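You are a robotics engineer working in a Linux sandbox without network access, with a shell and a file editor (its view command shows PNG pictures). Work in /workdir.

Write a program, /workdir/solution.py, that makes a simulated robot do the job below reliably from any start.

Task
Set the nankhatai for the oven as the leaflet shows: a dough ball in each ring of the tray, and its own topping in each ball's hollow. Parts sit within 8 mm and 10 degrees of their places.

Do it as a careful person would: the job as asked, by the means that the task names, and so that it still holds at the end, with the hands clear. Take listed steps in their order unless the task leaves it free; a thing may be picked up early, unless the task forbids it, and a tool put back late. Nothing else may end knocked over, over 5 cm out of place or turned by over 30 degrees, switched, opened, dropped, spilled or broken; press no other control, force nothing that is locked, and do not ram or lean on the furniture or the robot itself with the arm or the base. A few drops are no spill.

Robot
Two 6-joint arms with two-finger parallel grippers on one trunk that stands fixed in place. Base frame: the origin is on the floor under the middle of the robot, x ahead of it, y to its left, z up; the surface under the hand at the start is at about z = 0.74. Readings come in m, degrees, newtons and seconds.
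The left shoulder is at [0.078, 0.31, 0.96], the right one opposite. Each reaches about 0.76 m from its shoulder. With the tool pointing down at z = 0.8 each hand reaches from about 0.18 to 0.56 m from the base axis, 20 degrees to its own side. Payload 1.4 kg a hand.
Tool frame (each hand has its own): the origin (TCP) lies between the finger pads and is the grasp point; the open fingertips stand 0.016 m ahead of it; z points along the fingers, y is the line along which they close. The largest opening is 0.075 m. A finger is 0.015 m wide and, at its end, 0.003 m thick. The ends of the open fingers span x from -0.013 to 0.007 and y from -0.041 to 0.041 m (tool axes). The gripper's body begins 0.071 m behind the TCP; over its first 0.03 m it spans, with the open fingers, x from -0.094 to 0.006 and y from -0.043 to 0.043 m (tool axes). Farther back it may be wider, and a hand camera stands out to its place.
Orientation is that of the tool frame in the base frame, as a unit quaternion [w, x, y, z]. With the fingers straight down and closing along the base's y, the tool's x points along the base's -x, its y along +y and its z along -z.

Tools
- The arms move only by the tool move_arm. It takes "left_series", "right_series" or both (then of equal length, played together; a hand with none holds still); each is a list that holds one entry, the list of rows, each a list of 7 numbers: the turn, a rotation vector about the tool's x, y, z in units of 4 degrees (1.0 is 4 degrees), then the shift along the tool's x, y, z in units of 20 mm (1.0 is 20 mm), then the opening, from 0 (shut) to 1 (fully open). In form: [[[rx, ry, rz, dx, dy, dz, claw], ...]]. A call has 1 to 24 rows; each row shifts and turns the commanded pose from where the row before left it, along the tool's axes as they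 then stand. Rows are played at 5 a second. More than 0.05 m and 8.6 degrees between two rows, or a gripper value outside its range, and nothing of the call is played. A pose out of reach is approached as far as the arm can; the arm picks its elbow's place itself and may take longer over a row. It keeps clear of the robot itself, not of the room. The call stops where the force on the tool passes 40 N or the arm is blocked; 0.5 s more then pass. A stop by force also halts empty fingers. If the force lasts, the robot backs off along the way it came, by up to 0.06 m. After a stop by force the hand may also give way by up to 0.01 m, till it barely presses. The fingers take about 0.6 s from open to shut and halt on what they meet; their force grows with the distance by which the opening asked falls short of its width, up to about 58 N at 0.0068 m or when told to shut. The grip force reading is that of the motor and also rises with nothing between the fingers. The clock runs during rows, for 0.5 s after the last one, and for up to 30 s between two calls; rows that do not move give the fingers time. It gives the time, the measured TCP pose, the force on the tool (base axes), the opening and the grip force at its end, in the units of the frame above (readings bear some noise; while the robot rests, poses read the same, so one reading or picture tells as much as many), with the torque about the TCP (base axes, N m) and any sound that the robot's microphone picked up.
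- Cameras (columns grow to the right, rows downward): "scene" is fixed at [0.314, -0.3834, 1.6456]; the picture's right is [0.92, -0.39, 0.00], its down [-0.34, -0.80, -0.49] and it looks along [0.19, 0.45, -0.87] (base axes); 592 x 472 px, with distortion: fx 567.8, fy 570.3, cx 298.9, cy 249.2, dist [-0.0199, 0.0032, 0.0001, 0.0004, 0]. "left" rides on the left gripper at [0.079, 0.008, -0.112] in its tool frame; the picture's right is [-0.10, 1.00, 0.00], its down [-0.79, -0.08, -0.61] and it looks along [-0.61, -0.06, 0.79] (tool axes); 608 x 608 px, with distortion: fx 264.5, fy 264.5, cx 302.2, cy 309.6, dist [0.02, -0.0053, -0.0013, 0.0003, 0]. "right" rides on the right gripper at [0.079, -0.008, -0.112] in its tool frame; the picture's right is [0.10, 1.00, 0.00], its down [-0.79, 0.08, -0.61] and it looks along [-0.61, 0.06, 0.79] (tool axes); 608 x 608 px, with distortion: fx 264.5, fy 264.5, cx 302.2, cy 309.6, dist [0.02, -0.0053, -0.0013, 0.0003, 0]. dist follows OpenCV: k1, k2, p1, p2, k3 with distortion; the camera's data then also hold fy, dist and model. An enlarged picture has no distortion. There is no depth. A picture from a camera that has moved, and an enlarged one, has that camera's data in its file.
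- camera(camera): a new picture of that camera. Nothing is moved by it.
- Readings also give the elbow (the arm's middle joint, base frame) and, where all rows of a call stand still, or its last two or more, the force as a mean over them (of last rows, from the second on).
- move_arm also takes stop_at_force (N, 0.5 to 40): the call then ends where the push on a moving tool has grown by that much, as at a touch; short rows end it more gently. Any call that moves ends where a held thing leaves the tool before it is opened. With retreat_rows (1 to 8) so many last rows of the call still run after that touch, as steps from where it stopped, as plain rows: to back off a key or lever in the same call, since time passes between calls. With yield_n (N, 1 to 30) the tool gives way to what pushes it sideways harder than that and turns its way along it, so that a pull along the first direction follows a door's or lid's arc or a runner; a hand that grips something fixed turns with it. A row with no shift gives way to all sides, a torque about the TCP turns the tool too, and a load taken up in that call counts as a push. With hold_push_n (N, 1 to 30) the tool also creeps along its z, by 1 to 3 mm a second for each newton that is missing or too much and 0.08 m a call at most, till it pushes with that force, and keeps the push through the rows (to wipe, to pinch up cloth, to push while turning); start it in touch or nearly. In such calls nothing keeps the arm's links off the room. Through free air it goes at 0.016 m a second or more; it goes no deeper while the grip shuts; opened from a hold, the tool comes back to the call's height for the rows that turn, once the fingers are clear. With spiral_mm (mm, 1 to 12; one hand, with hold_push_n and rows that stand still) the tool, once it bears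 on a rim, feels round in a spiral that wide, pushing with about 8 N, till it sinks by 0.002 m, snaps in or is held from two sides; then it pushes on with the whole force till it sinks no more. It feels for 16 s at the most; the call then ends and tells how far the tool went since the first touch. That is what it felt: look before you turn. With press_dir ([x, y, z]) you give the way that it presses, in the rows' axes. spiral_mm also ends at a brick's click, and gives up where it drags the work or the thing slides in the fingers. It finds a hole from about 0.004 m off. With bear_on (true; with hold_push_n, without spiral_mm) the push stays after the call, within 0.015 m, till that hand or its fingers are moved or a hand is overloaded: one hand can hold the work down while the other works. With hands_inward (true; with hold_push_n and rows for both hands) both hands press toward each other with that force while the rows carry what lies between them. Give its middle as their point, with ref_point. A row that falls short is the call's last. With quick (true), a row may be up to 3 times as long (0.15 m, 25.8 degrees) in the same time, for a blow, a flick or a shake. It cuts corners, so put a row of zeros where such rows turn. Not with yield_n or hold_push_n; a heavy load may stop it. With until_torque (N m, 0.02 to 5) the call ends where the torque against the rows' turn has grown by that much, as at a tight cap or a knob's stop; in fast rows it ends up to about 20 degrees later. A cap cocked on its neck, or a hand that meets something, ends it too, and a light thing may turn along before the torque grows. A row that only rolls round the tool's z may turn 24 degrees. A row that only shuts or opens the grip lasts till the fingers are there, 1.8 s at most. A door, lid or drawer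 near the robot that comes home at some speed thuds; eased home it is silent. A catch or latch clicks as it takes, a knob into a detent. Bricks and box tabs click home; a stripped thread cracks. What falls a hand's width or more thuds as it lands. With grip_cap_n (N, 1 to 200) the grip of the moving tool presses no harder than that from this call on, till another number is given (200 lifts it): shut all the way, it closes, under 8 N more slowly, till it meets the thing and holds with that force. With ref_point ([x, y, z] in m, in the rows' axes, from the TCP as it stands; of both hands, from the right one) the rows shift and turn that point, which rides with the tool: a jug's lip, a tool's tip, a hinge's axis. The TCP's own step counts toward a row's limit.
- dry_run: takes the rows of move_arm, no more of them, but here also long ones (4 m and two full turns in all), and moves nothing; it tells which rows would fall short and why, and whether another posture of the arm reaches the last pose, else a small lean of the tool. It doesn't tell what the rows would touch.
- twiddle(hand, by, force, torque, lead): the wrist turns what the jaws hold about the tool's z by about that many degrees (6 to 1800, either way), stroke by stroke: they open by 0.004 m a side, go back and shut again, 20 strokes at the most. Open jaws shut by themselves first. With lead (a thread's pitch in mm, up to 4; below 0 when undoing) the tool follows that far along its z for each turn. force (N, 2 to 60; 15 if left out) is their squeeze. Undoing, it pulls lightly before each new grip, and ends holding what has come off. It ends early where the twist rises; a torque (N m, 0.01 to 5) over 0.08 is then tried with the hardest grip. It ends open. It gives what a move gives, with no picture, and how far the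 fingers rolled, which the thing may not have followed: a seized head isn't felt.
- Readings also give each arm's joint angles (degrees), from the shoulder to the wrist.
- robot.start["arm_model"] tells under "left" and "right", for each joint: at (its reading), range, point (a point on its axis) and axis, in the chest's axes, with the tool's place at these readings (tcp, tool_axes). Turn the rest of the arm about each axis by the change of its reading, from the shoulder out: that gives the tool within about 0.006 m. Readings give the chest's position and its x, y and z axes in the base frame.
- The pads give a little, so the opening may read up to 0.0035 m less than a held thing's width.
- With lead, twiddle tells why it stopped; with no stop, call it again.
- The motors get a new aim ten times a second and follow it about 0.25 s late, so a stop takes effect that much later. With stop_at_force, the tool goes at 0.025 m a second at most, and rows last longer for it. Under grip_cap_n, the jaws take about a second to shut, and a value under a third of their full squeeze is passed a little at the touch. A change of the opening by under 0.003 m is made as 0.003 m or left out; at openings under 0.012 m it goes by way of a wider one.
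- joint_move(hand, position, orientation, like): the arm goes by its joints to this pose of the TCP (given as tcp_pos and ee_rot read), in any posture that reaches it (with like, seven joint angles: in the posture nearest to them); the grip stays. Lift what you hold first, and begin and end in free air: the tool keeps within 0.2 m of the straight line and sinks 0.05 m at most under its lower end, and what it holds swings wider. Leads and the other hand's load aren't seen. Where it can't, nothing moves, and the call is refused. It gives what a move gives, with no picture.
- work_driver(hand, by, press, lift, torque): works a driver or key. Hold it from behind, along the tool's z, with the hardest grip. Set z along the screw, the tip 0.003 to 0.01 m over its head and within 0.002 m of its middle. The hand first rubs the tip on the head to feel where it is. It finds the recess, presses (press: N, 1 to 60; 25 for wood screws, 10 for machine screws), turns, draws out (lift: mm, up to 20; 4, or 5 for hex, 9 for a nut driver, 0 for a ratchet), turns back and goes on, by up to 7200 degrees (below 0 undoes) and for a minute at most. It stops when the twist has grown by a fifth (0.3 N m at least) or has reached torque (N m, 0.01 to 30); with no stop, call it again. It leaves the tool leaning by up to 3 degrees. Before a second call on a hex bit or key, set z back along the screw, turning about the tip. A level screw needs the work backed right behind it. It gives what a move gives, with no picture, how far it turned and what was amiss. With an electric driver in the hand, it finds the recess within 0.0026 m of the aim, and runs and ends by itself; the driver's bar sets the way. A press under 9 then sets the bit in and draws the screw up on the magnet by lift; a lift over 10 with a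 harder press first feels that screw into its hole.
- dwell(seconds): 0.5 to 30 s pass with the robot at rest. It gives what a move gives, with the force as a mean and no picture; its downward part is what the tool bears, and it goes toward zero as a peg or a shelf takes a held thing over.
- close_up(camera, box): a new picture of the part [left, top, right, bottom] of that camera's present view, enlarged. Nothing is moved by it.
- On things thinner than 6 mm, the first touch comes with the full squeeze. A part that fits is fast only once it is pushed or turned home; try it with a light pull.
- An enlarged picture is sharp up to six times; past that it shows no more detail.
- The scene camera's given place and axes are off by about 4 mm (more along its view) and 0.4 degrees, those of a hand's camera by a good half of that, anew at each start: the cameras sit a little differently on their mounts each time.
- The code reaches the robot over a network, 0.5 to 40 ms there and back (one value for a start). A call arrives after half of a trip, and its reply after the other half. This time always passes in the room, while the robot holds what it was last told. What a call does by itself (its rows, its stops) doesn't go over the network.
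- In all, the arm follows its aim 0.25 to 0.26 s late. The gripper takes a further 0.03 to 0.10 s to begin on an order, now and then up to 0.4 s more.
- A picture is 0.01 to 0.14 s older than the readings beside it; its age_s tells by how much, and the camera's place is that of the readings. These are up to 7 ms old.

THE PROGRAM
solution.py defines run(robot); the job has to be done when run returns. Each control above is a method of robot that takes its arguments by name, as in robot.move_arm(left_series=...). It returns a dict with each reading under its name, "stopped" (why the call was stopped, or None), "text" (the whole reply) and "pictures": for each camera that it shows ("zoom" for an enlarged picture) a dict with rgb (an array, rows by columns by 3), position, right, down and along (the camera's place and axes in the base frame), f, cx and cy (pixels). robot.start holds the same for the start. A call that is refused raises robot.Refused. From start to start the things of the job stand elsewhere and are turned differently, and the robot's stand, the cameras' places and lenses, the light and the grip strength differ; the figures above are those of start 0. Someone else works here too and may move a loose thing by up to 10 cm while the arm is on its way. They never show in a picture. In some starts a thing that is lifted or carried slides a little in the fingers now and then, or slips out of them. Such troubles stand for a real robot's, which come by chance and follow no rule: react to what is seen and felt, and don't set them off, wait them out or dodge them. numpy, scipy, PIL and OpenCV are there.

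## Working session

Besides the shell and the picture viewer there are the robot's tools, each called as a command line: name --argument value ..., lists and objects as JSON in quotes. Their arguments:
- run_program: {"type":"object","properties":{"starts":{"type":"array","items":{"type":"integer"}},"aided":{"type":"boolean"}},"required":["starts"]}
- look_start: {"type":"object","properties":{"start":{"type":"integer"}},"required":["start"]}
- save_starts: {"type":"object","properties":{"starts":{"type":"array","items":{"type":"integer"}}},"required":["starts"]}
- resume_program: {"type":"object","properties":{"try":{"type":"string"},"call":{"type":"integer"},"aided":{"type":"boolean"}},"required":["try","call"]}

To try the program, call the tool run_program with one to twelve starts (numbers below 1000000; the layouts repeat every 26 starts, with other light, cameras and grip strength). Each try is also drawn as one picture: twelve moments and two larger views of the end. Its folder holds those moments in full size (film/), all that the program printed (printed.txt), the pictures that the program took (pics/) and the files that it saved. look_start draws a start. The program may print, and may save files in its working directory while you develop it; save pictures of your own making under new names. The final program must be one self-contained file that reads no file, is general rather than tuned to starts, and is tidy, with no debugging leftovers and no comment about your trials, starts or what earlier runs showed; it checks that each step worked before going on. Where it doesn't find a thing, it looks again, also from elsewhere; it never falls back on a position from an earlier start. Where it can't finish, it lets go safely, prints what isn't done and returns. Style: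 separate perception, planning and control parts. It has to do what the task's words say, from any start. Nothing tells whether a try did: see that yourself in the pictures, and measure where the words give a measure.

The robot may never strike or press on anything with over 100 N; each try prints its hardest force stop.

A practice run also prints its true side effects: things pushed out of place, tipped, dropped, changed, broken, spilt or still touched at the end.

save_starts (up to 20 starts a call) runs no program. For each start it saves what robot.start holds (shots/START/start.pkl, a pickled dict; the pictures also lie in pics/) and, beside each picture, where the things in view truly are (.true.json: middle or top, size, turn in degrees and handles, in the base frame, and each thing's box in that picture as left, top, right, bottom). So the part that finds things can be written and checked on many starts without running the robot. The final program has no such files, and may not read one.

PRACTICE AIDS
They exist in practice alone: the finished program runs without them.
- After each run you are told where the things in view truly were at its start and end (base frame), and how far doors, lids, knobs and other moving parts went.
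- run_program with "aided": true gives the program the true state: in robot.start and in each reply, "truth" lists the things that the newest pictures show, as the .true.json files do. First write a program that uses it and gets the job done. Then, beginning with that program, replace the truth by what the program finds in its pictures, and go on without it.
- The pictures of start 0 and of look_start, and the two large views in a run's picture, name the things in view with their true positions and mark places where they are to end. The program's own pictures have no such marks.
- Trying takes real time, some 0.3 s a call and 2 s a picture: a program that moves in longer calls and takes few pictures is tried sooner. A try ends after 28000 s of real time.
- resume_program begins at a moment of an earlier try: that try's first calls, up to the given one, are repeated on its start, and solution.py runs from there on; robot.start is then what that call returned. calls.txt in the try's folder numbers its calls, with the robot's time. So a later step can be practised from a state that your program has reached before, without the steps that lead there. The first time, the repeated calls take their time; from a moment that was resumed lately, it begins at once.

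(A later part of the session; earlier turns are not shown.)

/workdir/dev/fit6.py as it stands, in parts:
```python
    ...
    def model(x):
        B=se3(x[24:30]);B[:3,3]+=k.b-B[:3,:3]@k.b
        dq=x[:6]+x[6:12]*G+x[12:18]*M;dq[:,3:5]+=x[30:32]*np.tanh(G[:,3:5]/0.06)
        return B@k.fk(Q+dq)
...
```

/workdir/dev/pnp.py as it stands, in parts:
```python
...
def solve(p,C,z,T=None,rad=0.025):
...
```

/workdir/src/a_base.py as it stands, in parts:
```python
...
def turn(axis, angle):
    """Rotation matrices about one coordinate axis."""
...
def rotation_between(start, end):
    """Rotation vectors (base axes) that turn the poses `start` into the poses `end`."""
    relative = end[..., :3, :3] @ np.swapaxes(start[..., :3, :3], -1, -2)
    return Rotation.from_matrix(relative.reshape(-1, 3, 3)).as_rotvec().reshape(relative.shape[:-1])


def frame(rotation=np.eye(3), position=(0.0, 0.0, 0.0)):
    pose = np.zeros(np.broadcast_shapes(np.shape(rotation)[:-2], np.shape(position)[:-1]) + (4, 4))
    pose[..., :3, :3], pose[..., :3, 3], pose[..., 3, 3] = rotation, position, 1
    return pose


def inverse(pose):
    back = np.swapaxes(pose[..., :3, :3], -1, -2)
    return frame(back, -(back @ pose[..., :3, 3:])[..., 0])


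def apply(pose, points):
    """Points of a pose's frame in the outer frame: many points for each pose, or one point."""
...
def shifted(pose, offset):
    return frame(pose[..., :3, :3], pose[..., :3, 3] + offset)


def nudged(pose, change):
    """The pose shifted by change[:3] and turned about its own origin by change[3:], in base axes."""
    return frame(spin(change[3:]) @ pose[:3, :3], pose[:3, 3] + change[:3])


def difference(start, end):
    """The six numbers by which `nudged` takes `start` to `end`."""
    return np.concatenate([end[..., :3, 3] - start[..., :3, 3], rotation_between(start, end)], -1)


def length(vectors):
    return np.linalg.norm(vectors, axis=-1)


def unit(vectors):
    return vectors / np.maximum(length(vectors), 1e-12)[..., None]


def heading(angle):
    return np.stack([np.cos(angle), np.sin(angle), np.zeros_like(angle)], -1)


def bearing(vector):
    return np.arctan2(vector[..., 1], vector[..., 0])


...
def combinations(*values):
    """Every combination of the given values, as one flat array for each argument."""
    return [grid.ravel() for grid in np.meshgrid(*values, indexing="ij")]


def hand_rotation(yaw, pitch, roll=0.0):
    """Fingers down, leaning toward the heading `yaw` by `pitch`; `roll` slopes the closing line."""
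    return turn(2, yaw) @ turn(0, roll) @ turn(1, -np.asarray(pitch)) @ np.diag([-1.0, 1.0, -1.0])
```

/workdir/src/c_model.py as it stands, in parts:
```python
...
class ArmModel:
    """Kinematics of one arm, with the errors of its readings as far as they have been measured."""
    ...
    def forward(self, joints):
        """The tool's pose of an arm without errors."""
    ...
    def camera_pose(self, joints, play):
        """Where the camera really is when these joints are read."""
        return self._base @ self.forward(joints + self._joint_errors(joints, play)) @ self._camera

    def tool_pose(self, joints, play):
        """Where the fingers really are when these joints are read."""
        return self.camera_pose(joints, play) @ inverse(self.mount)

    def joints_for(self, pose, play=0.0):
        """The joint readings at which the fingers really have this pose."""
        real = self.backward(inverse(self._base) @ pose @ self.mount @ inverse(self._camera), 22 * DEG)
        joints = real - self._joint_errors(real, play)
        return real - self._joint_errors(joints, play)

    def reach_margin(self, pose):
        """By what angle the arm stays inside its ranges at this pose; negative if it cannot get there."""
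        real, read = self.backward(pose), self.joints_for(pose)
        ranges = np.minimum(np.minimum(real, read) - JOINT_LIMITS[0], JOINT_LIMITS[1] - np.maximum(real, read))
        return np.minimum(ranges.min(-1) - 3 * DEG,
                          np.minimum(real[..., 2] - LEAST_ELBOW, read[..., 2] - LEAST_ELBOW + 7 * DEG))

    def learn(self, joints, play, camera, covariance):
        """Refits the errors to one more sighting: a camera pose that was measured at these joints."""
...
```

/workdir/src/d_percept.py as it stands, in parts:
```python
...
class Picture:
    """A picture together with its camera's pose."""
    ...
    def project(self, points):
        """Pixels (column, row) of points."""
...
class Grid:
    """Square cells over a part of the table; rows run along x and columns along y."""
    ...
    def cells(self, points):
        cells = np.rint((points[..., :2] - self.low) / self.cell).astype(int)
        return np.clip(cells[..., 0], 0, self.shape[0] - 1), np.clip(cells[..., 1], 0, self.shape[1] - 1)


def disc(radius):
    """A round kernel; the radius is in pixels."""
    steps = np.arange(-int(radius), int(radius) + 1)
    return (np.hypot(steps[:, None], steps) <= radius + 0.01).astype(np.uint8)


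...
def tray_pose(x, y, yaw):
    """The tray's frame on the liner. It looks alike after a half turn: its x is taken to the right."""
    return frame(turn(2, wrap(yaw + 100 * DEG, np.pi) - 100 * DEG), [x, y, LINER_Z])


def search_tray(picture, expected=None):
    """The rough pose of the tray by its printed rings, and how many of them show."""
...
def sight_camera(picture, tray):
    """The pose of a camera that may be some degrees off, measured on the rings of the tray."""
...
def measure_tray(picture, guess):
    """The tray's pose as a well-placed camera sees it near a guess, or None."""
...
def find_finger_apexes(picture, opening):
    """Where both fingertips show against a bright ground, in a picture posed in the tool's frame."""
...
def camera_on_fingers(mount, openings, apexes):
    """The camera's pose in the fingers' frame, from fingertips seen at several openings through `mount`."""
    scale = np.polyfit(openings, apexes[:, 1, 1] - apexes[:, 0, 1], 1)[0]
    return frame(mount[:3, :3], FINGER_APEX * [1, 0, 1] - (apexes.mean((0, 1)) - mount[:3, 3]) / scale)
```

```bash
cd /workdir/src
cat > f_plan.py <<'EOF'

# ======================================================================================
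# Planning
# ======================================================================================

# A finger's outline in the tool's x and z, from the camera side round its end to the far side.
FINGER_OUTLINE = MM * np.array([
    [7, -60], [7, -40], [7, -25], [7, -12], [7, -4], [7, 2], [7, 6], [7, 10], [6.5, 13], [5.5, 16], [2.7, 16],
    [0, 16], [-2.7, 16], [-5.5, 16], [-8, 13.7], [-10.5, 11.3], [-13, 9], [-15.5, 5.5], [-18, 2], [-22, -5],
    [-27, -14], [-34, -26], [-43, -42], [-54, -60]])
HAND_BODY = np.vstack([
    np.column_stack(combinations(np.linspace(-0.094, 0.006, 6), np.linspace(-0.045, 0.045, 5), [-0.071])),
    np.column_stack(combinations([-0.1, 0.012], [-0.05, 0.0, 0.05], [-0.105])),
    np.column_stack(combinations([0.03, 0.06, 0.08, 0.1], [-0.024, 0.0, 0.024], [-0.1])),
    np.column_stack(combinations([0.1], [-0.024, 0.0, 0.024], [-0.125])),
    np.column_stack(combinations([-0.11, 0.02], [-0.065, 0.065], [-0.19]))])
GLIMPSE_CLEARANCE, TRAVEL_CLEARANCE = 16 * MM, 12 * MM


def finger_points(*openings):
    """Points on both faces of both fingers at these openings, in the tool's frame."""
    x, z = FINGER_OUTLINE.T
    thickness = np.interp(z, MM * np.array([-70, 0, 16]), MM * np.array([8, 5.5, 3]))
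    return np.vstack([np.column_stack([x, side * (opening / 2 + face * thickness), z])
                      for opening in openings for side in (-1, 1) for face in (0, 1)])


def hand_points(opening):
    return np.vstack([finger_points(opening), HAND_BODY])


def in_workspace(poses):
    """Whether the hand stays clear of the leaflet behind the tray and of what lies beside the table."""
    x, y, z = np.moveaxis(apply(poses, HAND_BODY), -1, 0)
    return ((x < 0.685 + 0.25 * (z - TABLE_Z)) & (x > 0.14) & (y > -0.46)).all(-1)


def in_sight(mount, points, opening=OPEN):
    """Whether the hand's camera sees these points of the tool's frame, past the gripper."""
    local = apply(inverse(mount), points)
    inside = (abs(local[..., :2]) < 1.08 * local[..., 2:]).all(-1)
    way = points - mount[:3, 3]
    for x, end in ((0.008, 0.02), (-0.02, 0.006), (-0.055, -0.05)):
        share = (x - mount[0, 3]) / np.minimum(way[..., 0], -1e-6)
        y, z = abs(mount[1, 3] + share * way[..., 1]), mount[2, 3] + share * way[..., 2]
        finger = (z < end) & (y > opening / 2 - 2 * MM) & (y < opening / 2 + 12 * MM)
        inside &= ~((share < 1) & (finger | ((z < -0.062) & (y < 0.065))))
    return inside


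class Terrain:
    """How high things stand over each place of the table."""

    grid = Grid((0.1, -0.55), (0.8, 0.85))

    def __init__(self, level=TABLE_Z):
        self.heights = np.full(self.grid.shape, level, np.float32)
        self._widened = {}

    def add(self, points):
        """Raises the terrain to a dense cloud of points."""
        np.maximum.at(self.heights, self.grid.cells(points), points[..., 2].astype(np.float32))
        self._widened = {}

    def height(self, points, margin=0.0):
        """The greatest height within `margin` of each point."""
        if margin not in self._widened:
            self._widened[margin] = cv2.dilate(self.heights, disc(margin / self.grid.cell))
        return self._widened[margin][self.grid.cells(points)]

    def clearance(self, poses, points, margin):
        """How far each pose may sink before one of its points comes within `margin` of something."""
        placed = apply(poses, points)
        return (placed[..., 2] - self.height(placed, margin)).min(-1)

    def is_visible(self, target, eyes):
        """Whether nothing stands between a target and each of the eyes."""
        rays = target + unit(eyes - target)[:, None] * np.arange(0.026, 0.1, 0.003)[:, None]
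        return (rays[..., 2] - self.height(rays, 8 * MM) > 6 * MM).all(-1)


def travel_effort(model, joints, poses):
    return abs(model.joints_for(poses) - joints).max(-1)


def viewpoints(model, target, distances, terrain, rng, count=5000):
    """Poses that the arm can safely take with a target in plain view of its camera."""
    azimuth = bearing(target - model.foot)
    rotations = hand_rotation(azimuth + DEG * np.clip(rng.normal(0, 50, count), -105, 105),
                              DEG * rng.uniform(-28, 44, count), DEG * rng.uniform(-15, 15, count))
    rays = turn(1, -DEG * rng.uniform(2, 36, count)) @ turn(0, DEG * rng.normal(0, 15, count)) @ UP
    seen = model.mount[:3, 3] + rays * rng.uniform(*distances, (count, 1))
    poses = frame(rotations, target - (rotations @ seen[..., None])[..., 0])
    poses = poses[(model.reach_margin(poses) > 4 * DEG) & in_workspace(poses)]
    return poses[terrain.clearance(poses, hand_points(OPEN), 15 * MM) > GLIMPSE_CLEARANCE]


def share_in_sight(model, poses, centre, radius):
    """The share of a level circle that the camera sees from each pose."""
    spokes = heading(np.linspace(0, 2 * np.pi, 16, endpoint=False))
    circle = centre + radius * np.vstack([spokes, spokes[::2] / 2])
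    return in_sight(model.mount, apply(inverse(poses), circle)).mean(-1)


def plan_overview(model, joints, centre, radius, terrain, rng):
    """A pose from which the camera looks down on a patch of the table, or None."""
    poses = viewpoints(model, centre, (max(0.15, 1.4 * radius), 0.45), terrain, rng)
    if not len(poses):
        return None
    way = apply(poses, model.mount[:3, 3]) - centre
    merit = (6 * share_in_sight(model, poses, centre, radius) + 2 * unit(way)[:, 2] - 2 * length(way)
             - 0.15 * travel_effort(model, joints, poses))
    return poses[merit.argmax()]


def plan_close_look(model, joints, target, earlier, terrain, rng):
    """A pose for a close look at a thing, from another side than the earlier directions, or None."""
    poses = viewpoints(model, target, (0.12, 0.27), terrain, rng)
    eyes = apply(poses, model.mount[:3, 3])
    good = (share_in_sight(model, poses, target, 0.028) == 1) & terrain.is_visible(target, eyes)
    if not good.any():
        return None
    poses, way = poses[good], eyes[good] - target
    if earlier:
        novelty = np.minimum(np.arccos(np.clip(unit(way) @ np.array(earlier).T, -1, 1)).min(1), 60 * DEG)
    else:
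        novelty = np.minimum(np.arcsin(unit(way)[:, 2]), 70 * DEG)
    return poses[(novelty - 2.5 * length(way) - 0.2 * travel_effort(model, joints, poses)).argmax()]


def plan_calibration_view(model, joints, tray, terrain, rng, count=6000):
    """A working posture unlike those sighted so far from which the camera sees most of the rings, or None."""
    tips = np.column_stack([rng.uniform(0.27, 0.64, count), -model.sign * rng.uniform(-0.15, 0.55, count),
                            rng.uniform(0.81, 0.88, count) + (0.04 if len(model.sightings) < 2 else 0)])
    rotations = hand_rotation(bearing(tips - model.foot) + DEG * np.clip(rng.normal(0, 50, count), -100, 100),
                              DEG * rng.uniform(-25, 42, count), DEG * rng.uniform(-12, 12, count))
    poses = frame(rotations, tips - rotations @ FINGERTIP)
    poses = poses[(model.reach_margin(poses) > DEG * (20 if len(model.sightings) < 3 else 6)) & in_workspace(poses)]
    poses = poses[terrain.clearance(poses, hand_points(OPEN), 15 * MM) > GLIMPSE_CLEARANCE]
    rings = apply(tray, RINGS)
    way = apply(poses, model.mount[:3, 3])[:, None] - rings
    sharp = way[..., 2] / length(way) ** 2 > 1.25
    seen = (in_sight(model.mount, apply(inverse(poses), rings)) & sharp).sum(1)
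    poses = poses[seen >= min(seen.max(initial=0), 8 if len(model.sightings) < 2 else 5)]
    if not len(poses):
        return None
    done = np.array([sighting[0] for sighting in model.sightings] or [joints])
    novelty = length((model.joints_for(poses)[:, None] - done) * [2, 1, 1, 1, 1, 0.5]).min(1)
    return poses[(np.minimum(novelty, 1.5) - 0.15 * travel_effort(model, joints, poses)).argmax()]


def eased(steps):
    """Shares of a way, from the first step to the last, that start and end gently."""
    share = np.arange(1, steps + 1) / steps
    return 0.3 * share + 0.7 * share * share * (3 - 2 * share)


def plan_travel(model, start, goal, terrain, points):
    """Joints along a way between two poses that keeps `points` of the tool's frame over the terrain."""
    first, last = model.joints_for(start), model.joints_for(goal)
    extent = difference(start, goal)
    steps = int(np.ceil(max(2, length(extent[:3]) / 0.026, length(extent[3:]) / (5 * DEG), abs(last - first).max() / (5.5 * DEG))))
    poses = model.tool_pose(first + (last - first) * eased(steps)[:, None], 0.0)
    lift = np.maximum(TRAVEL_CLEARANCE - terrain.clearance(poses, points, 15 * MM), 0)
    apart = abs(np.arange(steps)[:, None] - np.arange(steps))
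    lift = np.maximum((lift - 5 * MM * np.maximum(apart - 1, 0)).max(1), 0)
    return model.joints_for(np.concatenate([shifted(poses, lift[:, None] * UP), goal[None]]))


def plan_glide(model, start, goal, stride=5 * MM):
    """Joints along the straight way between two poses."""
    extent = difference(start, goal)
    steps = int(np.ceil(max(1, length(extent[:3]) / stride, length(extent[3:]) / (2 * DEG))))
    return model.joints_for(np.array([nudged(start, share * extent) for share in eased(steps)]))

EOF
cat > g_control.py <<'EOF'

# ======================================================================================
# Control
# ======================================================================================

ROW_TURN, ROW_SHIFT, MOST_ROWS = 4 * DEG, 20 * MM, 24
GRIP_FORCE = 4.0        # well under what dents the dough


class Blocked(Exception):
    """The robot stopped a move."""


class Arm:
    """Moves one arm so that its fingers really get where they are sent, and works its camera."""

    def __init__(self, robot, side):
        self.robot, self.side = robot, side
        self.model = ArmModel(side)
        self.play = np.zeros(6)             # which side of its gear play each joint lies on
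        self.way = np.zeros(6)              # which way each joint was last driven
        self.droop = np.zeros(6)            # reading less aim, apart from friction
        self.friction = DEG * np.array([0.2, 0.85, 0.18, 0.1, 0.24, 0.28])
        self.claw = 1.0
        self.joints = None
        self._read(robot.start)
        self.aim = self.joints

    @property
    def pose(self):
        return self.model.tool_pose(self.joints, self.play)

    def picture(self):
        data = self.robot.camera(camera=self.side)["pictures"][self.side]
        self._lens = Picture(data, self.model.camera_pose(self.joints, self.play))
        return self._lens

    def close_up(self, centre, radius):
        """An enlarged picture of a ball-shaped part of the room, or None if that is out of view."""
        self._lens.pose = self.model.camera_pose(self.joints, self.play)
        pixels = self._lens.project(centre + radius * np.vstack([np.eye(3), -np.eye(3)]))
        middle, size = self._lens.project(centre), self._lens.rgb.shape[0]
        if (middle < 0).any() or (middle > size).any():
            return None
        half = np.clip(abs(pixels - middle).max(), size / 12, size / 2)
        middle = np.clip(middle, half, size - half)
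        box = [int(edge) for edge in np.r_[middle - half, middle + half]]
        return Picture(self.robot.close_up(camera=self.side, box=box)["pictures"]["zoom"], self._lens.pose)

    def set_opening(self, opening):
        """Opens the fingers so far; 0 shuts them gently on what lies between them."""
        self.claw = float(np.clip(opening / OPEN, 0, 1))
        self._send([self.aim] * (3 if opening else 6), grip_cap_n=GRIP_FORCE)

    def travel(self, goal, terrain, load=np.zeros((0, 3)), opening=None):
        """Goes to a pose over everything on the table; `load` gives points of a held thing."""
        points = np.vstack([hand_points(self.opening), load])
        if opening is not None:
            self.claw = float(opening / OPEN)
            points = np.vstack([points, finger_points(opening)])
        self._follow(plan_travel(self.model, self.pose, goal, terrain, points))

    def glide(self, goal):
        self._follow(plan_glide(self.model, self.pose, goal))

    def settle(self, goal, tolerance=0.5 * MM):
        """Takes out what friction left between the fingertips and a pose; gives the distance that remains."""
        target = apply(goal, FINGERTIP)
        for _ in range(7):
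            miss = target - apply(self.pose, FINGERTIP)
            if length(miss) < tolerance:
                break
            if length(miss) > 4 * MM or length(rotation_between(self.pose, goal)) > 2.5 * DEG:
                self.glide(goal)
                continue
            light = [2, 3, 4]       # the shoulder's joints stick too much for such small steps
            probes = self.model.tool_pose(self.joints + 1e-4 * np.eye(6)[light], self.play)
            leverage = (apply(probes, FINGERTIP) - apply(self.pose, FINGERTIP)).T / 1e-4
            step = np.zeros(6)
            step[light] = np.linalg.solve(leverage.T @ leverage + 0.015 ** 2 * np.eye(3), leverage.T @ miss)
            self._follow([self.joints + step])
        return length(target - apply(self.pose, FINGERTIP))

    def _follow(self, path):
        """Drives the joint readings along a path, aiming ahead of each by its friction."""
        start, before, aim, aims = self.joints, self.joints, self.aim, []
        for joints in path:
            moving = abs(joints - before) > 0.03 * DEG
            self.way = np.where(moving, np.sign(joints - before), self.way)
            aim = np.where(moving, joints - self.droop + self.friction * self.way, aim)
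            before = np.where(moving, joints, before)
            aims.append(aim)
        self._send(aims + [aim])
        driven = before != start
        self.droop = np.where(driven, self.joints - self.aim + self.friction * self.way, self.droop)

    def _send(self, aims, **options):
        """Plays the rows that take the robot's commanded pose through the poses of these joint aims."""
        rows, pose = [], self.model.forward(self.aim)
        for goal in self.model.forward(np.array(aims)):
            extent = difference(pose, goal)
            parts = int(max(length(extent[:3]) / 0.045, length(extent[3:]) / (8 * DEG))) + 1
            for _ in range(parts):
                shift, twist = (extent / parts).reshape(2, 3) @ pose[:3, :3]
                rows.append([*map(float, twist / ROW_TURN), *map(float, shift / ROW_SHIFT), self.claw])
                pose = nudged(pose, extent / parts)
        for first in range(0, len(rows), MOST_ROWS):
            reply = self.robot.move_arm(**{self.side + "_series": [rows[first:first + MOST_ROWS]]}, **options)
            self._read(reply)
            if reply["stopped"]:
                self.aim = self.joints
                raise Blocked(reply["stopped"])
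        self.aim = aims[-1]

    def _read(self, reply):
        """Takes in a reply; the tool's pose refines the coarsely rounded joint angles."""
        joints = DEG * np.array(reply[self.side + "_joint angles"], float)[[0, 1, 3, 4, 5, 6]]
        w, *xyz = reply[self.side + "_ee_rot"]
        read = frame(Rotation.from_quat([*xyz, w]).as_matrix(), reply[self.side + "_tcp_pos"])
        pose, weights = self.model.forward(joints), np.array([5, 5, 5, 0.8, 0.8, 0.8])
        slopes = (difference(pose, self.model.forward(joints + 1e-4 * np.eye(6))) * weights).T / 1e-4
        joints = joints + np.linalg.solve(slopes.T @ slopes + np.eye(6), slopes.T @ (difference(pose, read) * weights))
        if self.joints is not None:
            self.play = np.clip(self.play + (joints - self.joints) / GEAR_PLAY, -1, 1)
        self.joints, self.opening = joints, reply[self.side + "_grip_width"]

EOF
cat > ../dev/exp4.py <<'EOF'
import pickle
def run(robot):
    rng=np.random.default_rng(0);LOG=dict(moves=[],views=[],cal={},over=[])
    of=Arm._follow
    def follow(self,path):
        q0,a0,d0=self.joints,self.aim,self.droop;of(self,path)
        LOG['moves'].append(dict(h=self.side,q0=q0,a0=a0,want=path[-1],n=len(path),q=self.joints,aim=self.aim,way=self.way,droop=d0))
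    Arm._follow=follow
    arms={h:Arm(robot,h) for h in ('left','right')};flat=Terrain(0.79)
    rest={'left':frame(hand_rotation(35*DEG,0),[0.25,0.45,0.88]),'right':frame(hand_rotation(-5*DEG,0),[0.28,-0.32,0.88])}
    for h,a in arms.items(): a.travel(rest[h],flat)
    rep=robot.camera(camera='scene');sc=Picture(rep['pictures']['scene']);tray,cnt=search_tray(sc);tray=measure_tray(sc,tray)
    tt=[t for t in rep['truth'] if 'tray' in t['name']][0];print('tray',cnt,(tray[:2,3]-tt['centre'][:2])*1000)
    tray=tray_pose(*tt['centre'][:2],tt['yaw']*DEG);LOG['tray']=tray
    for h,a in arms.items():
        m=a.model;err=[]
        for i in range(14):
            a.travel(plan_calibration_view(m,a.joints,tray,flat,rng),flat);p=a.picture();P=p.pose;f=sight_camera(p,tray)
            if f is None: err.append(-1);continue
            tip=inverse(m.mount)[:3,3];err.append(length(apply(P,tip)-apply(f[0],tip))*1000);m.learn(a.joints,a.play,*f)
        print(h,np.round(err,1),'foot',np.round(m._error['foot'][:3]*1000),np.round(m._error['foot'][3:]/DEG,1),'zero',np.round(m._error['zero']/DEG,1))
        a.travel(frame(hand_rotation(bearing(np.array([0.3,-m.sign*0.15,0])-m.foot),0),[0.3,-m.sign*0.15,0.84]),flat)
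        mount=frame(m._camera[:3,:3],m.nominal_mount[:3,3]);W=[];A=[]
        for w in (0.075,0.045,0.02):
            a.set_opening(w);p=a.close_up(apply(a.pose,FINGERTIP),0.052);p.pose=mount;ap=find_finger_apexes(p,a.opening)
            if ap is None: print('no apex',w);continue
            W.append(a.opening);A.append(ap)
        m.mount=camera_on_fingers(mount,np.array(W),np.array(A));A=np.array(A);print(' mount',np.round(m.mount[:3,3]*1000,2),'model',np.round(m._camera[:3,3]*1000,2),np.round((A[:,1,1]-A[:,0,1]-W)*1000,2),np.round(A[:,:,0].ravel()*1000,2))
        a.set_opening(OPEN);LOG['cal'][h]=dict(err=m._errors,mount=m.mount,sight=m.sightings)
        res=[]
        for i in range(6):
            for k in range(50):
                tipp=np.array([rng.uniform(0.35,0.62),-m.sign*rng.uniform(0,0.35),0.83]);R=hand_rotation(bearing(tipp-m.foot)+rng.normal(0,0.5),rng.uniform(-20,40)*DEG);T=frame(R,tipp-R@FINGERTIP)
                if m.reach_margin(T)>0.03 and in_workspace(T): break
            a.travel(T,flat);e=[length(apply(a.pose,FINGERTIP)-tipp)*1000]
            for dz in (-0.025,-0.03):
                G=shifted(T,dz*UP);a.glide(G);e.append(length(apply(a.pose,FINGERTIP)-apply(G,FINGERTIP))*1000);n=len(LOG['moves']);e.append(a.settle(G)*1000);e.append(len(LOG['moves'])-n)
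            a.glide(T);print('  settle',np.round(e,1))
        def truth():
            T=[]
            for box in ([0,0,592,472],):
                T+=robot.camera(camera='scene')['truth']
            return T
        centres=[tray[:3,3]+[0,0.29,0],tray[:3,3]] if h=='left' else [tray[:3,3]+[0,-0.27,0],tray[:3,3]+[-0.08,-0.2,0]]
        things=[]
        for c in centres:
            a.travel(plan_overview(m,a.joints,c,0.17,flat,rng),flat);rep=robot.camera(camera=h)
            LOG['over'].append(dict(h=h,pic=rep['pictures'][h],pose=m.camera_pose(a.joints,a.play),tool=a.pose,truth=rep['truth']))
            if c is centres[0]: things=rep['truth']
        things=[t for t in things if ('ball' in t['name'])==(h=='left') and 'tray' not in t['name']]
        if h=='left': things=[t for i,t in enumerate(things) if t['tilt']>3 or i%4==0]
        low=Terrain(0.768)
        for t in things:
            dirs=[];c=np.array(t['centre'])
            for k in range(3):
                T=plan_close_look(m,a.joints,c,dirs,low,rng) if h=='left' else plan_close_look(m,a.joints,c,dirs,Terrain(0.762),rng)
                if T is None: print('no look',t['name'],c);break
                a.travel(T,low);oc=robot.close_up;box={}
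                def cu(**k):
                    r=oc(**k);box['r']=r;return r
                class Rb: close_up=staticmethod(cu)
                a.robot=Rb;p=a.close_up(c,0.03);a.robot=robot
                dirs.append(unit(p.pose[:3,3]-c));near=[u for u in box['r']['truth'] if u['name']==t['name'] and length(np.array(u['centre'])-c)<0.01]
                LOG['views'].append(dict(h=h,t=near[0] if near else None,id=tuple(t['centre']),pic=box['r']['pictures']['zoom'],pose=p.pose,tool=a.pose))
        a.travel(rest[h],flat)
    pickle.dump(LOG,open('log.pkl','wb'))
EOF
cat > /workdir/build.sh <<'EOF'
#!/bin/bash
# usage: build.sh [extra files appended]
cd /workdir; cat src/*.py "$@" > solution.py; python -m py_compile solution.py && wc -l solution.py
EOF
chmod +x /workdir/build.sh; /workdir/build.sh dev/exp4.py
```

```text
803 solution.py
```

run_program --starts '[22,8]' --aided true

```text
start 22: the program ran to its end; ended at 474 s after 306 calls; force stops 0; side effects: none; picture: runs/009_start22/film.png
truly, at the start (base frame, m): lined oven tray middle [0.544, 0.225, 0.746], turned -89.0 degrees; cardamom dough ball middle [0.524, 0.516, 0.756], turned -21.0 degrees; whole almond middle [0.617, 0.038, 0.746], turned 94.0 degrees; cardamom dough ball middle [0.609, 0.446, 0.756], turned -90.0 degrees; whole almond middle [0.493, -0.175, 0.746], turned 1.0 degrees; cardamom dough ball middle [0.435, 0.587, 0.756], turned -107.0 degrees; whole almond middle [0.612, -0.137, 0.752], turned -169.0 degrees; rose dough ball middle [0.438, 0.439, 0.756], turned 137.0 degrees; candied cherry middle [0.492, 0.052, 0.748], turned 173.0 degrees; rose dough ball middle [0.535, 0.594, 0.756], turned -90.0 degrees; candied cherry middle [0.569, -0.152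, 0.755], turned -9.0 degrees; rose dough ball middle [0.591, 0.53, 0.756], turned -60.0 degrees; candied cherry middle [0.451, -0.02, 0.755], turned 124.0 degrees; cocoa dough ball middle [0.615, 0.618, 0.756], turned -83.0 degrees; pistachio kernel middle [0.459, -0.095, 0.753], turned 157.0 degrees; cocoa dough ball middle [0.461, 0.52, 0.756], turned -90.0 degrees
truly, at the end (base frame, m): lined oven tray middle [0.544, 0.225, 0.746], turned -89.0 degrees; cardamom dough ball middle [0.524, 0.516, 0.756], turned -21.0 degrees; whole almond middle [0.617, 0.038, 0.746], turned 94.0 degrees; cardamom dough ball middle [0.609, 0.446, 0.756], turned -90.0 degrees; whole almond middle [0.493, -0.175, 0.746], turned 1.0 degrees; cardamom dough ball middle [0.435, 0.587, 0.756], turned -107.0 degrees; whole almond middle [0.612, -0.137, 0.752], turned -169.0 degrees; rose dough ball middle [0.438, 0.439, 0.756], turned 137.0 degrees; candied cherry middle [0.492, 0.052, 0.748], turned 173.0 degrees; rose dough ball middle [0.535, 0.594, 0.756], turned -90.0 degrees; candied cherry middle [0.569, -0.152, 0.755], turned -9.0 degrees; rose dough ball middle [0.591, 0.53, 0.756], turned -60.0 degrees; candied cherry middle [0.451, -0.02, 0.755], turned 124.0 degrees; cocoa dough ball middle [0.615, 0.618, 0.756], turned -83.0 degrees; pistachio kernel middle [0.459, -0.095, 0.753], turned 157.0 degrees; cocoa dough ball middle [0.461, 0.52, 0.756], turned -90.0 degrees
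tray 9.0 [5.45343968 6.41809305]
left [0.6 4.1 2.3 1.7 1.1 1.8 1.1 0.5 0.5 0.5 0.7 0.6 0.4 0.5] foot [ 3.  7. -5.] [ 0.2 -0.9 -0.1] zero [ 0.1  0.1 -0.   0.6 -1.   3.1]
no apex 0.075
 mount [  79.      7.33 -112.89] model [  78.86    7.51 -113.78] [3.35 3.25] [6.93 7.06 6.97 7.06]
  settle [2.5 1.2 0.4 3.  1.8 0.5 1. ]
  settle [3.2 5.3 2.1 7.  2.7 1.7 7. ]
  settle [6.4 1.6 0.2 3.  3.8 0.5 2. ]
  settle [7.3 4.8 0.9 7.  4.  0.1 3. ]
  settle [5.7 5.4 0.5 7.  4.  0.5 7. ]
  settle [8.  3.5 0.5 4.  3.4 0.3 4. ]
right [7.  8.4 1.2 2.  1.1 0.8 1.1 0.8 0.1 1.1 0.5 0.3 0.5 0.5] foot [-12.   3.  -3.] [-0.2 -0.6 -0.6] zero [-0.6  0.1 -0.2 -1.4 -2.6 -2.3]
no apex 0.075
 mount [  81.36   -9.71 -115.9 ] model [  80.58   -9.26 -115.5 ] [1.9  2.72] [6.89 6.89 6.89 6.89]
  settle [5.  2.6 0.3 2.  0.9 0.4 6. ]
  settle [3.6 2.3 0.2 4.  1.1 0.4 5. ]
  settle [2.9 2.8 0.4 4.  1.1 0.4 1. ]
  settle [5.9 4.9 0.7 7.  3.6 0.3 6. ]
  settle [2.1 3.5 0.5 7.  2.2 4.4 7. ]
  settle [4.3 4.5 0.5 2.  0.7 2.  7. ]

start 8: the program ran to its end; ended at 485 s after 321 calls; force stops 0; side effects: none; picture: runs/009_start8/film.png
truly, at the start (base frame, m): lined oven tray middle [0.54, 0.125, 0.746], turned -90.0 degrees; cardamom dough ball middle [0.536, 0.421, 0.756], turned -88.0 degrees; cardamom dough ball middle [0.629, 0.326, 0.756], turned -98.0 degrees; whole almond middle [0.538, -0.162, 0.752], turned 155.0 degrees; cardamom dough ball middle [0.413, 0.489, 0.755], turned -31.0 degrees; whole almond middle [0.616, -0.127, 0.752], turned 72.0 degrees; rose dough ball middle [0.465, 0.344, 0.756], turned -88.0 degrees; candied cherry middle [0.483, -0.194, 0.755], turned 2.0 degrees; rose dough ball middle [0.539, 0.527, 0.756], turned 68.0 degrees; candied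 cherry middle [0.415, -0.13, 0.747], turned 49.0 degrees; rose dough ball middle [0.61, 0.424, 0.756], turned -88.0 degrees; candied cherry middle [0.615, -0.044, 0.749], turned 2.0 degrees; cocoa dough ball middle [0.629, 0.516, 0.756], turned 159.0 degrees; pistachio kernel middle [0.548, -0.252, 0.745], turned -1.0 degrees; cocoa dough ball middle [0.455, 0.399, 0.756], turned -172.0 degrees; pistachio kernel middle [0.421, -0.218, 0.745], turned -104.0 degrees
truly, at the end (base frame, m): lined oven tray middle [0.54, 0.125, 0.746], turned -90.0 degrees; cardamom dough ball middle [0.536, 0.421, 0.756], turned -88.0 degrees; whole almond middle [0.49, -0.073, 0.752], turned 100.0 degrees; cardamom dough ball middle [0.629, 0.326, 0.756], turned -98.0 degrees; whole almond middle [0.513, -0.118, 0.752], turned 156.0 degrees; cardamom dough ball middle [0.413, 0.489, 0.755], turned -31.0 degrees; whole almond middle [0.616, -0.127, 0.752], turned 72.0 degrees; rose dough ball middle [0.465, 0.344, 0.756], turned -88.0 degrees; candied cherry middle [0.483, -0.194, 0.755], turned 2.0 degrees; rose dough ball middle [0.539, 0.527, 0.756], turned 68.0 degrees; candied cherry middle [0.415, -0.13, 0.747], turned 49.0 degrees; rose dough ball middle [0.61, 0.424, 0.756], turned -88.0 degrees; candied cherry middle [0.615, -0.044, 0.749], turned 2.0 degrees; cocoa dough ball middle [0.629, 0.516, 0.756], turned 159.0 degrees; pistachio kernel middle [0.548, -0.252, 0.745], turned -1.0 degrees; cocoa dough ball middle [0.455, 0.399, 0.756], turned -172.0 degrees
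tray 9.0 [0.26055977 7.92310213]
left [9.1 4.7 3.4 1.3 1.4 0.7 0.4 0.6 0.6 0.6 0.2 0.7 0.6 0.5] foot [-6. -2. -4.] [ 0.2 -0.8  0.1] zero [-0.1  0.3 -0.3 -1.1 -1.  -4.6]
no apex 0.075
 mount [  75.84    6.54 -108.19] model [  75.87    6.77 -109.67] [5.03 3.92] [7.27 7.49 7.32 7.45]
  settle [1.3 2.3 0.1 1.  0.8 1.6 7. ]
  settle [3.4 3.8 0.7 7.  0.9 0.4 1. ]
  settle [2.2 1.7 0.6 7.  4.3 0.4 2. ]
  settle [3.5 3.8 0.3 3.  2.9 0.5 4. ]
  settle [4.8 4.  0.9 7.  1.3 0.3 6. ]
  settle [4.3 1.1 0.8 7.  1.2 0.9 7. ]
right [6.7 3.5 4.1 1.4 1.1 0.4 1.1 0.6 0.2 0.7 0.5 0.4 0.2 0.2] foot [ 2. -2. -4.] [-0.1 -0.7  0. ] zero [ 0.   0.4 -0.3  0.8  0.   2.7]
 mount [  82.79   -7.2  -117.81] model [  82.44   -7.   -118.18] [-0.6   1.03  2.03] [6.59 6.67 6.67 6.67 6.67 6.67]
  settle [4.5 1.9 4.8 7.  2.5 5.7 7. ]
  settle [6.1 2.7 0.1 5.  2.8 0.4 2. ]
  settle [2.4 1.4 0.4 3.  5.7 0.4 6. ]
  settle [2.8 5.  0.3 7.  2.6 0.3 3. ]
  settle [2.5 2.7 0.4 6.  1.6 0.2 6. ]
  settle [3.9 1.6 1.7 7.  0.9 0.4 2. ]
```

```bash
cd /workdir/dev; cat > t_moves.py <<'EOF'
import pickle,numpy as np
np.set_printoptions(precision=2,suppress=True,linewidth=220,floatmode='fixed',sign=' ')
D=180/np.pi
L=pickle.load(open('../runs/009_start8/log.pkl','rb'));M=[m for m in L['moves'] if m['h']=='right']
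for m in M[16:50]:
    print('%2d'%m['n'],'want',((m['want']-m['q0'])*D)[1:5],'got',((m['q']-m['q0'])*D)[1:5],'daim',((m['aim']-m['a0'])*D)[1:5],'q-aim',((m['q']-m['aim'])*D)[:6])
for s in (22,8):
  L=pickle.load(open(f'../runs/009_start{s}/log.pkl','rb'))
  for h in ('left','right'):
    M=[m for m in L['moves'] if m['h']==h and m['n']>3];E=np.array([m['q']-m['aim'] for m in M])*D;W=np.array([m['way'] for m in M]);dq=np.array([m['q']-m['q0'] for m in M])*D
    for sg in (1,-1): print(s,h,sg,np.array([E[dq[:,j]*sg>2,j].mean() for j in range(6)]),np.array([E[dq[:,j]*sg>2,j].std() for j in range(6)]))
EOF
python t_moves.py
```

```text
15 want [ 41.39 -72.75  31.01  -0.08] got [ 42.74 -74.29  31.98  -0.59] daim [ 42.96 -72.88  31.14  -0.67] q-aim [ 0.05  0.32 -1.60  0.85  0.07  0.42]
 5 want [-1.04  6.63 -6.37  0.50] got [-1.16  6.39 -6.13  0.77] daim [-2.74  6.99 -6.57  0.98] q-aim [-0.10  1.90 -2.20  1.29 -0.14  0.03]
 1 want [ 0.00  0.42 -0.36 -0.08] got [-0.54  1.49 -1.09 -0.30] daim [ 0.00  0.42 -0.36 -0.56] q-aim [-0.14  1.37 -1.12  0.56  0.11  0.13]
 1 want [ 0.00 -0.08 -0.03  0.20] got [ 0.02 -0.98  0.52  0.50] daim [ 0.00 -0.44 -0.03  0.68] q-aim [-0.11  1.38 -1.66  1.11 -0.07  0.20]
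 1 want [ 0.64 -0.27  0.33 -0.46] got [ 0.28  0.30  0.10 -0.60] daim [ 1.82 -0.27  0.53 -0.94] q-aim [ 0.30 -0.15 -1.09  0.68  0.26 -0.14]
 1 want [ 0.00  0.14 -0.31  0.45] got [ 0.46 -0.13 -0.01  0.34] daim [ 0.00  0.50 -0.51  0.93] q-aim [ 0.21  0.31 -1.72  1.17 -0.32 -0.12]
 1 want [ 0.00 -0.57  0.34  0.11] got [-0.05  0.40 -0.62  0.17] daim [ 0.00 -0.93  0.54  0.11] q-aim [ 0.22  0.25 -0.39  0.02 -0.25 -0.02]
 1 want [ 0.00 -0.87  0.87 -0.04] got [ 0.04 -0.51  0.82 -0.02] daim [ 0.00 -0.87  0.87 -0.52] q-aim [ 0.23  0.30 -0.03 -0.03  0.25 -0.01]
 1 want [ 0.00 -0.46  0.12 -0.02] got [ 0.01 -1.47  0.63 -0.11] daim [ 0.00 -0.46  0.12  0.00] q-aim [ 0.19  0.30 -1.04  0.48  0.14  0.08]
 2 want [ 0.07  1.96 -1.57 -0.25] got [ 0.25  2.19 -1.55 -0.16] daim [ 0.52  2.32 -1.77 -0.36] q-aim [-0.02  0.03 -1.18  0.70  0.34  0.32]
 1 want [ 0.00 -0.50  0.18  0.01] got [ 0.45 -1.49  0.84 -0.10] daim [ 0.00 -0.86  0.38  0.00] q-aim [-0.02  0.48 -1.81  1.16  0.24  0.14]
 1 want [ 0.00  0.14 -0.00  0.06] got [-0.04  1.50 -0.93  0.15] daim [ 0.00  0.50  0.00  0.44] q-aim [-0.04  0.43 -0.81  0.24 -0.05  0.13]
 2 want [-0.59 -0.24  0.06 -0.14] got [-0.75 -0.42 -0.51 -0.25] daim [-1.88 -0.60 -0.90 -0.62] q-aim [ 0.24  1.56 -0.64  0.63  0.31 -0.41]
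 1 want [ 0.00  0.43  0.36  0.14] got [-0.54  0.82 -0.10  0.27] daim [ 0.00  0.79  0.36  0.62] q-aim [ 0.25  1.02 -0.61  0.17 -0.04 -0.24]
 1 want [ 0.00  0.64 -0.32 -0.05] got [ 0.06  0.11 -0.09 -0.18] daim [ 0.00  0.64 -0.52 -0.53] q-aim [ 0.21  1.08 -1.13  0.60  0.31 -0.13]
 1 want [ 0.00  0.43 -0.16  0.06] got [-0.18  1.20 -0.60  0.22] daim [ 0.00  0.43 -0.16  0.54] q-aim [ 0.12  0.91 -0.36  0.16 -0.01 -0.07]
 1 want [ 0.00 -0.47  0.20 -0.36] got [ 0.06 -1.81  1.09 -0.51] daim [ 0.00 -0.83  0.40 -0.84] q-aim [ 0.13  0.97 -1.35  0.84  0.31 -0.12]
 6 want [ 0.29 -6.03  6.64  0.32] got [ 0.46 -4.95  5.74  0.31] daim [ 1.39 -6.03  6.64  0.80] q-aim [-0.13  0.03 -0.27 -0.06 -0.18  0.06]
11 want [-29.34  52.33 -17.44  -0.38] got [-30.31  52.44 -17.14  -0.45] daim [-31.04  52.69 -17.64  -0.86] q-aim [ 0.58  0.76 -0.52  0.43  0.23  0.18]
 7 want [ 3.31  2.33 -5.08  0.07] got [ 3.80  2.31 -5.29  0.15] daim [ 5.01  2.33 -5.08  0.54] q-aim [ 0.42 -0.44 -0.54  0.23 -0.16  0.39]
 1 want [ 0.00 -0.60  0.84 -0.17] got [ 0.10 -0.11  0.68 -0.32] daim [ 0.00 -0.96  1.04 -0.65] q-aim [ 0.28 -0.34  0.31 -0.12  0.17  0.21]
 1 want [ 0.00 -0.63  0.31 -0.16] got [ 0.38 -1.26  0.61 -0.04] daim [ 0.00 -0.63  0.31 -0.16] q-aim [ 0.29  0.04 -0.32  0.18  0.29  0.27]
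 1 want [ 0.00  0.08  0.24 -0.11] got [ 0.03  0.32 -0.04 -0.22] daim [ 0.00  0.44  0.24 -0.11] q-aim [ 0.27  0.08 -0.45 -0.11  0.17  0.19]
 1 want [ 0.00 -0.25  0.32  0.07] got [-0.01 -0.02  0.31  0.32] daim [ 0.00 -0.61  0.32  0.55] q-aim [ 0.31  0.06  0.14 -0.11 -0.05  0.27]
 1 want [ 0.00 -0.22 -0.00 -0.19] got [ 0.01 -0.23  0.01 -0.22] daim [ 0.00 -0.22  0.00 -0.67] q-aim [ 0.30  0.07  0.13 -0.10  0.39  0.27]
 1 want [-0.49  1.75 -2.32  0.41] got [-0.52  1.22 -1.96  0.39] daim [-1.68  2.11 -2.50  0.89] q-aim [ 0.00  1.23 -0.76  0.44 -0.10  0.19]
 1 want [ 0.00  0.55 -0.36 -0.16] got [-0.25  0.59 -0.33 -0.06] daim [ 0.00  0.55 -0.36 -0.64] q-aim [ 0.14  0.97 -0.72  0.46  0.48  0.31]
 1 want [ 0.00  0.31 -0.38  0.14] got [ 0.03  0.30 -0.39  0.01] daim [ 0.00  0.31 -0.38  0.62] q-aim [ 0.06  1.00 -0.73  0.45 -0.14  0.27]
 7 want [-2.60 -3.22  6.10  0.07] got [-3.17 -2.22  5.38  0.02] daim [-2.83 -3.58  6.30  0.07] q-aim [ 0.24  0.65  0.63 -0.47 -0.19  0.60]
10 want [ -2.65   2.07 -16.67  -3.95] got [ -2.24   1.13 -16.05  -3.78] daim [ -2.65   2.43 -16.87  -4.43] q-aim [ 0.01  1.06 -0.66  0.34  0.47  0.53]
 6 want [ 1.92  3.54 -5.55 -0.17] got [ 2.37  3.17 -5.12 -0.23] daim [ 3.62  3.54 -5.55 -0.15] q-aim [ 0.29 -0.19 -1.04  0.77  0.38 -0.07]
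 1 want [ 0.00 -0.33  0.36  0.03] got [ 0.09  0.03  0.11  0.39] daim [ 0.00 -0.69  0.56  0.51] q-aim [ 0.27 -0.11 -0.32  0.33  0.26  0.19]
 1 want [ 0.00 -0.51  0.40 -0.26] got [-0.02 -0.03  0.06 -0.56] daim [ 0.00 -0.51  0.40 -0.74] q-aim [ 0.25 -0.13  0.15 -0.02  0.44  0.14]
 1 want [ 0.00 -0.45  0.32  0.24] got [ 0.03 -0.55  0.35 -0.01] daim [ 0.00 -0.45  0.32  0.72] q-aim [ 0.13 -0.10  0.05  0.01 -0.29  0.04]
22 left 1 [-0.21 -0.77 -0.31 -0.15 -0.39 -0.28] [ 0.12  0.28  0.22  0.24  0.18  0.18]
22 left -1 [ 0.19  0.50  0.50  0.41  0.36  0.20] [ 0.15  0.27  0.35  0.30  0.15  0.14]
22 right 1 [-0.20 -0.57 -0.37 -0.26 -0.32 -0.25] [ 0.08  0.39  0.37  0.46  0.18  0.12]
22 right -1 [ 0.23  0.85  0.38  0.32  0.30  0.42] [ 0.09  0.40  0.76  0.31  0.14  0.13]
8 left 1 [-0.12 -0.85 -0.06 -0.38 -0.39 -0.46] [ 0.15  0.24  0.27  0.26  0.14  0.20]
8 left -1 [ 0.19  0.53  0.84  0.16  0.32  0.28] [ 0.14  0.18  0.36  0.30  0.10  0.15]
8 right 1 [-0.20 -0.15 -0.82  0.20 -0.36 -0.27] [ 0.10  0.32  0.52  0.37  0.17  0.21]
8 right -1 [ 0.28  1.10 -0.53  0.57  0.41  0.33] [ 0.13  0.42  0.61  0.32  0.14  0.16]
```

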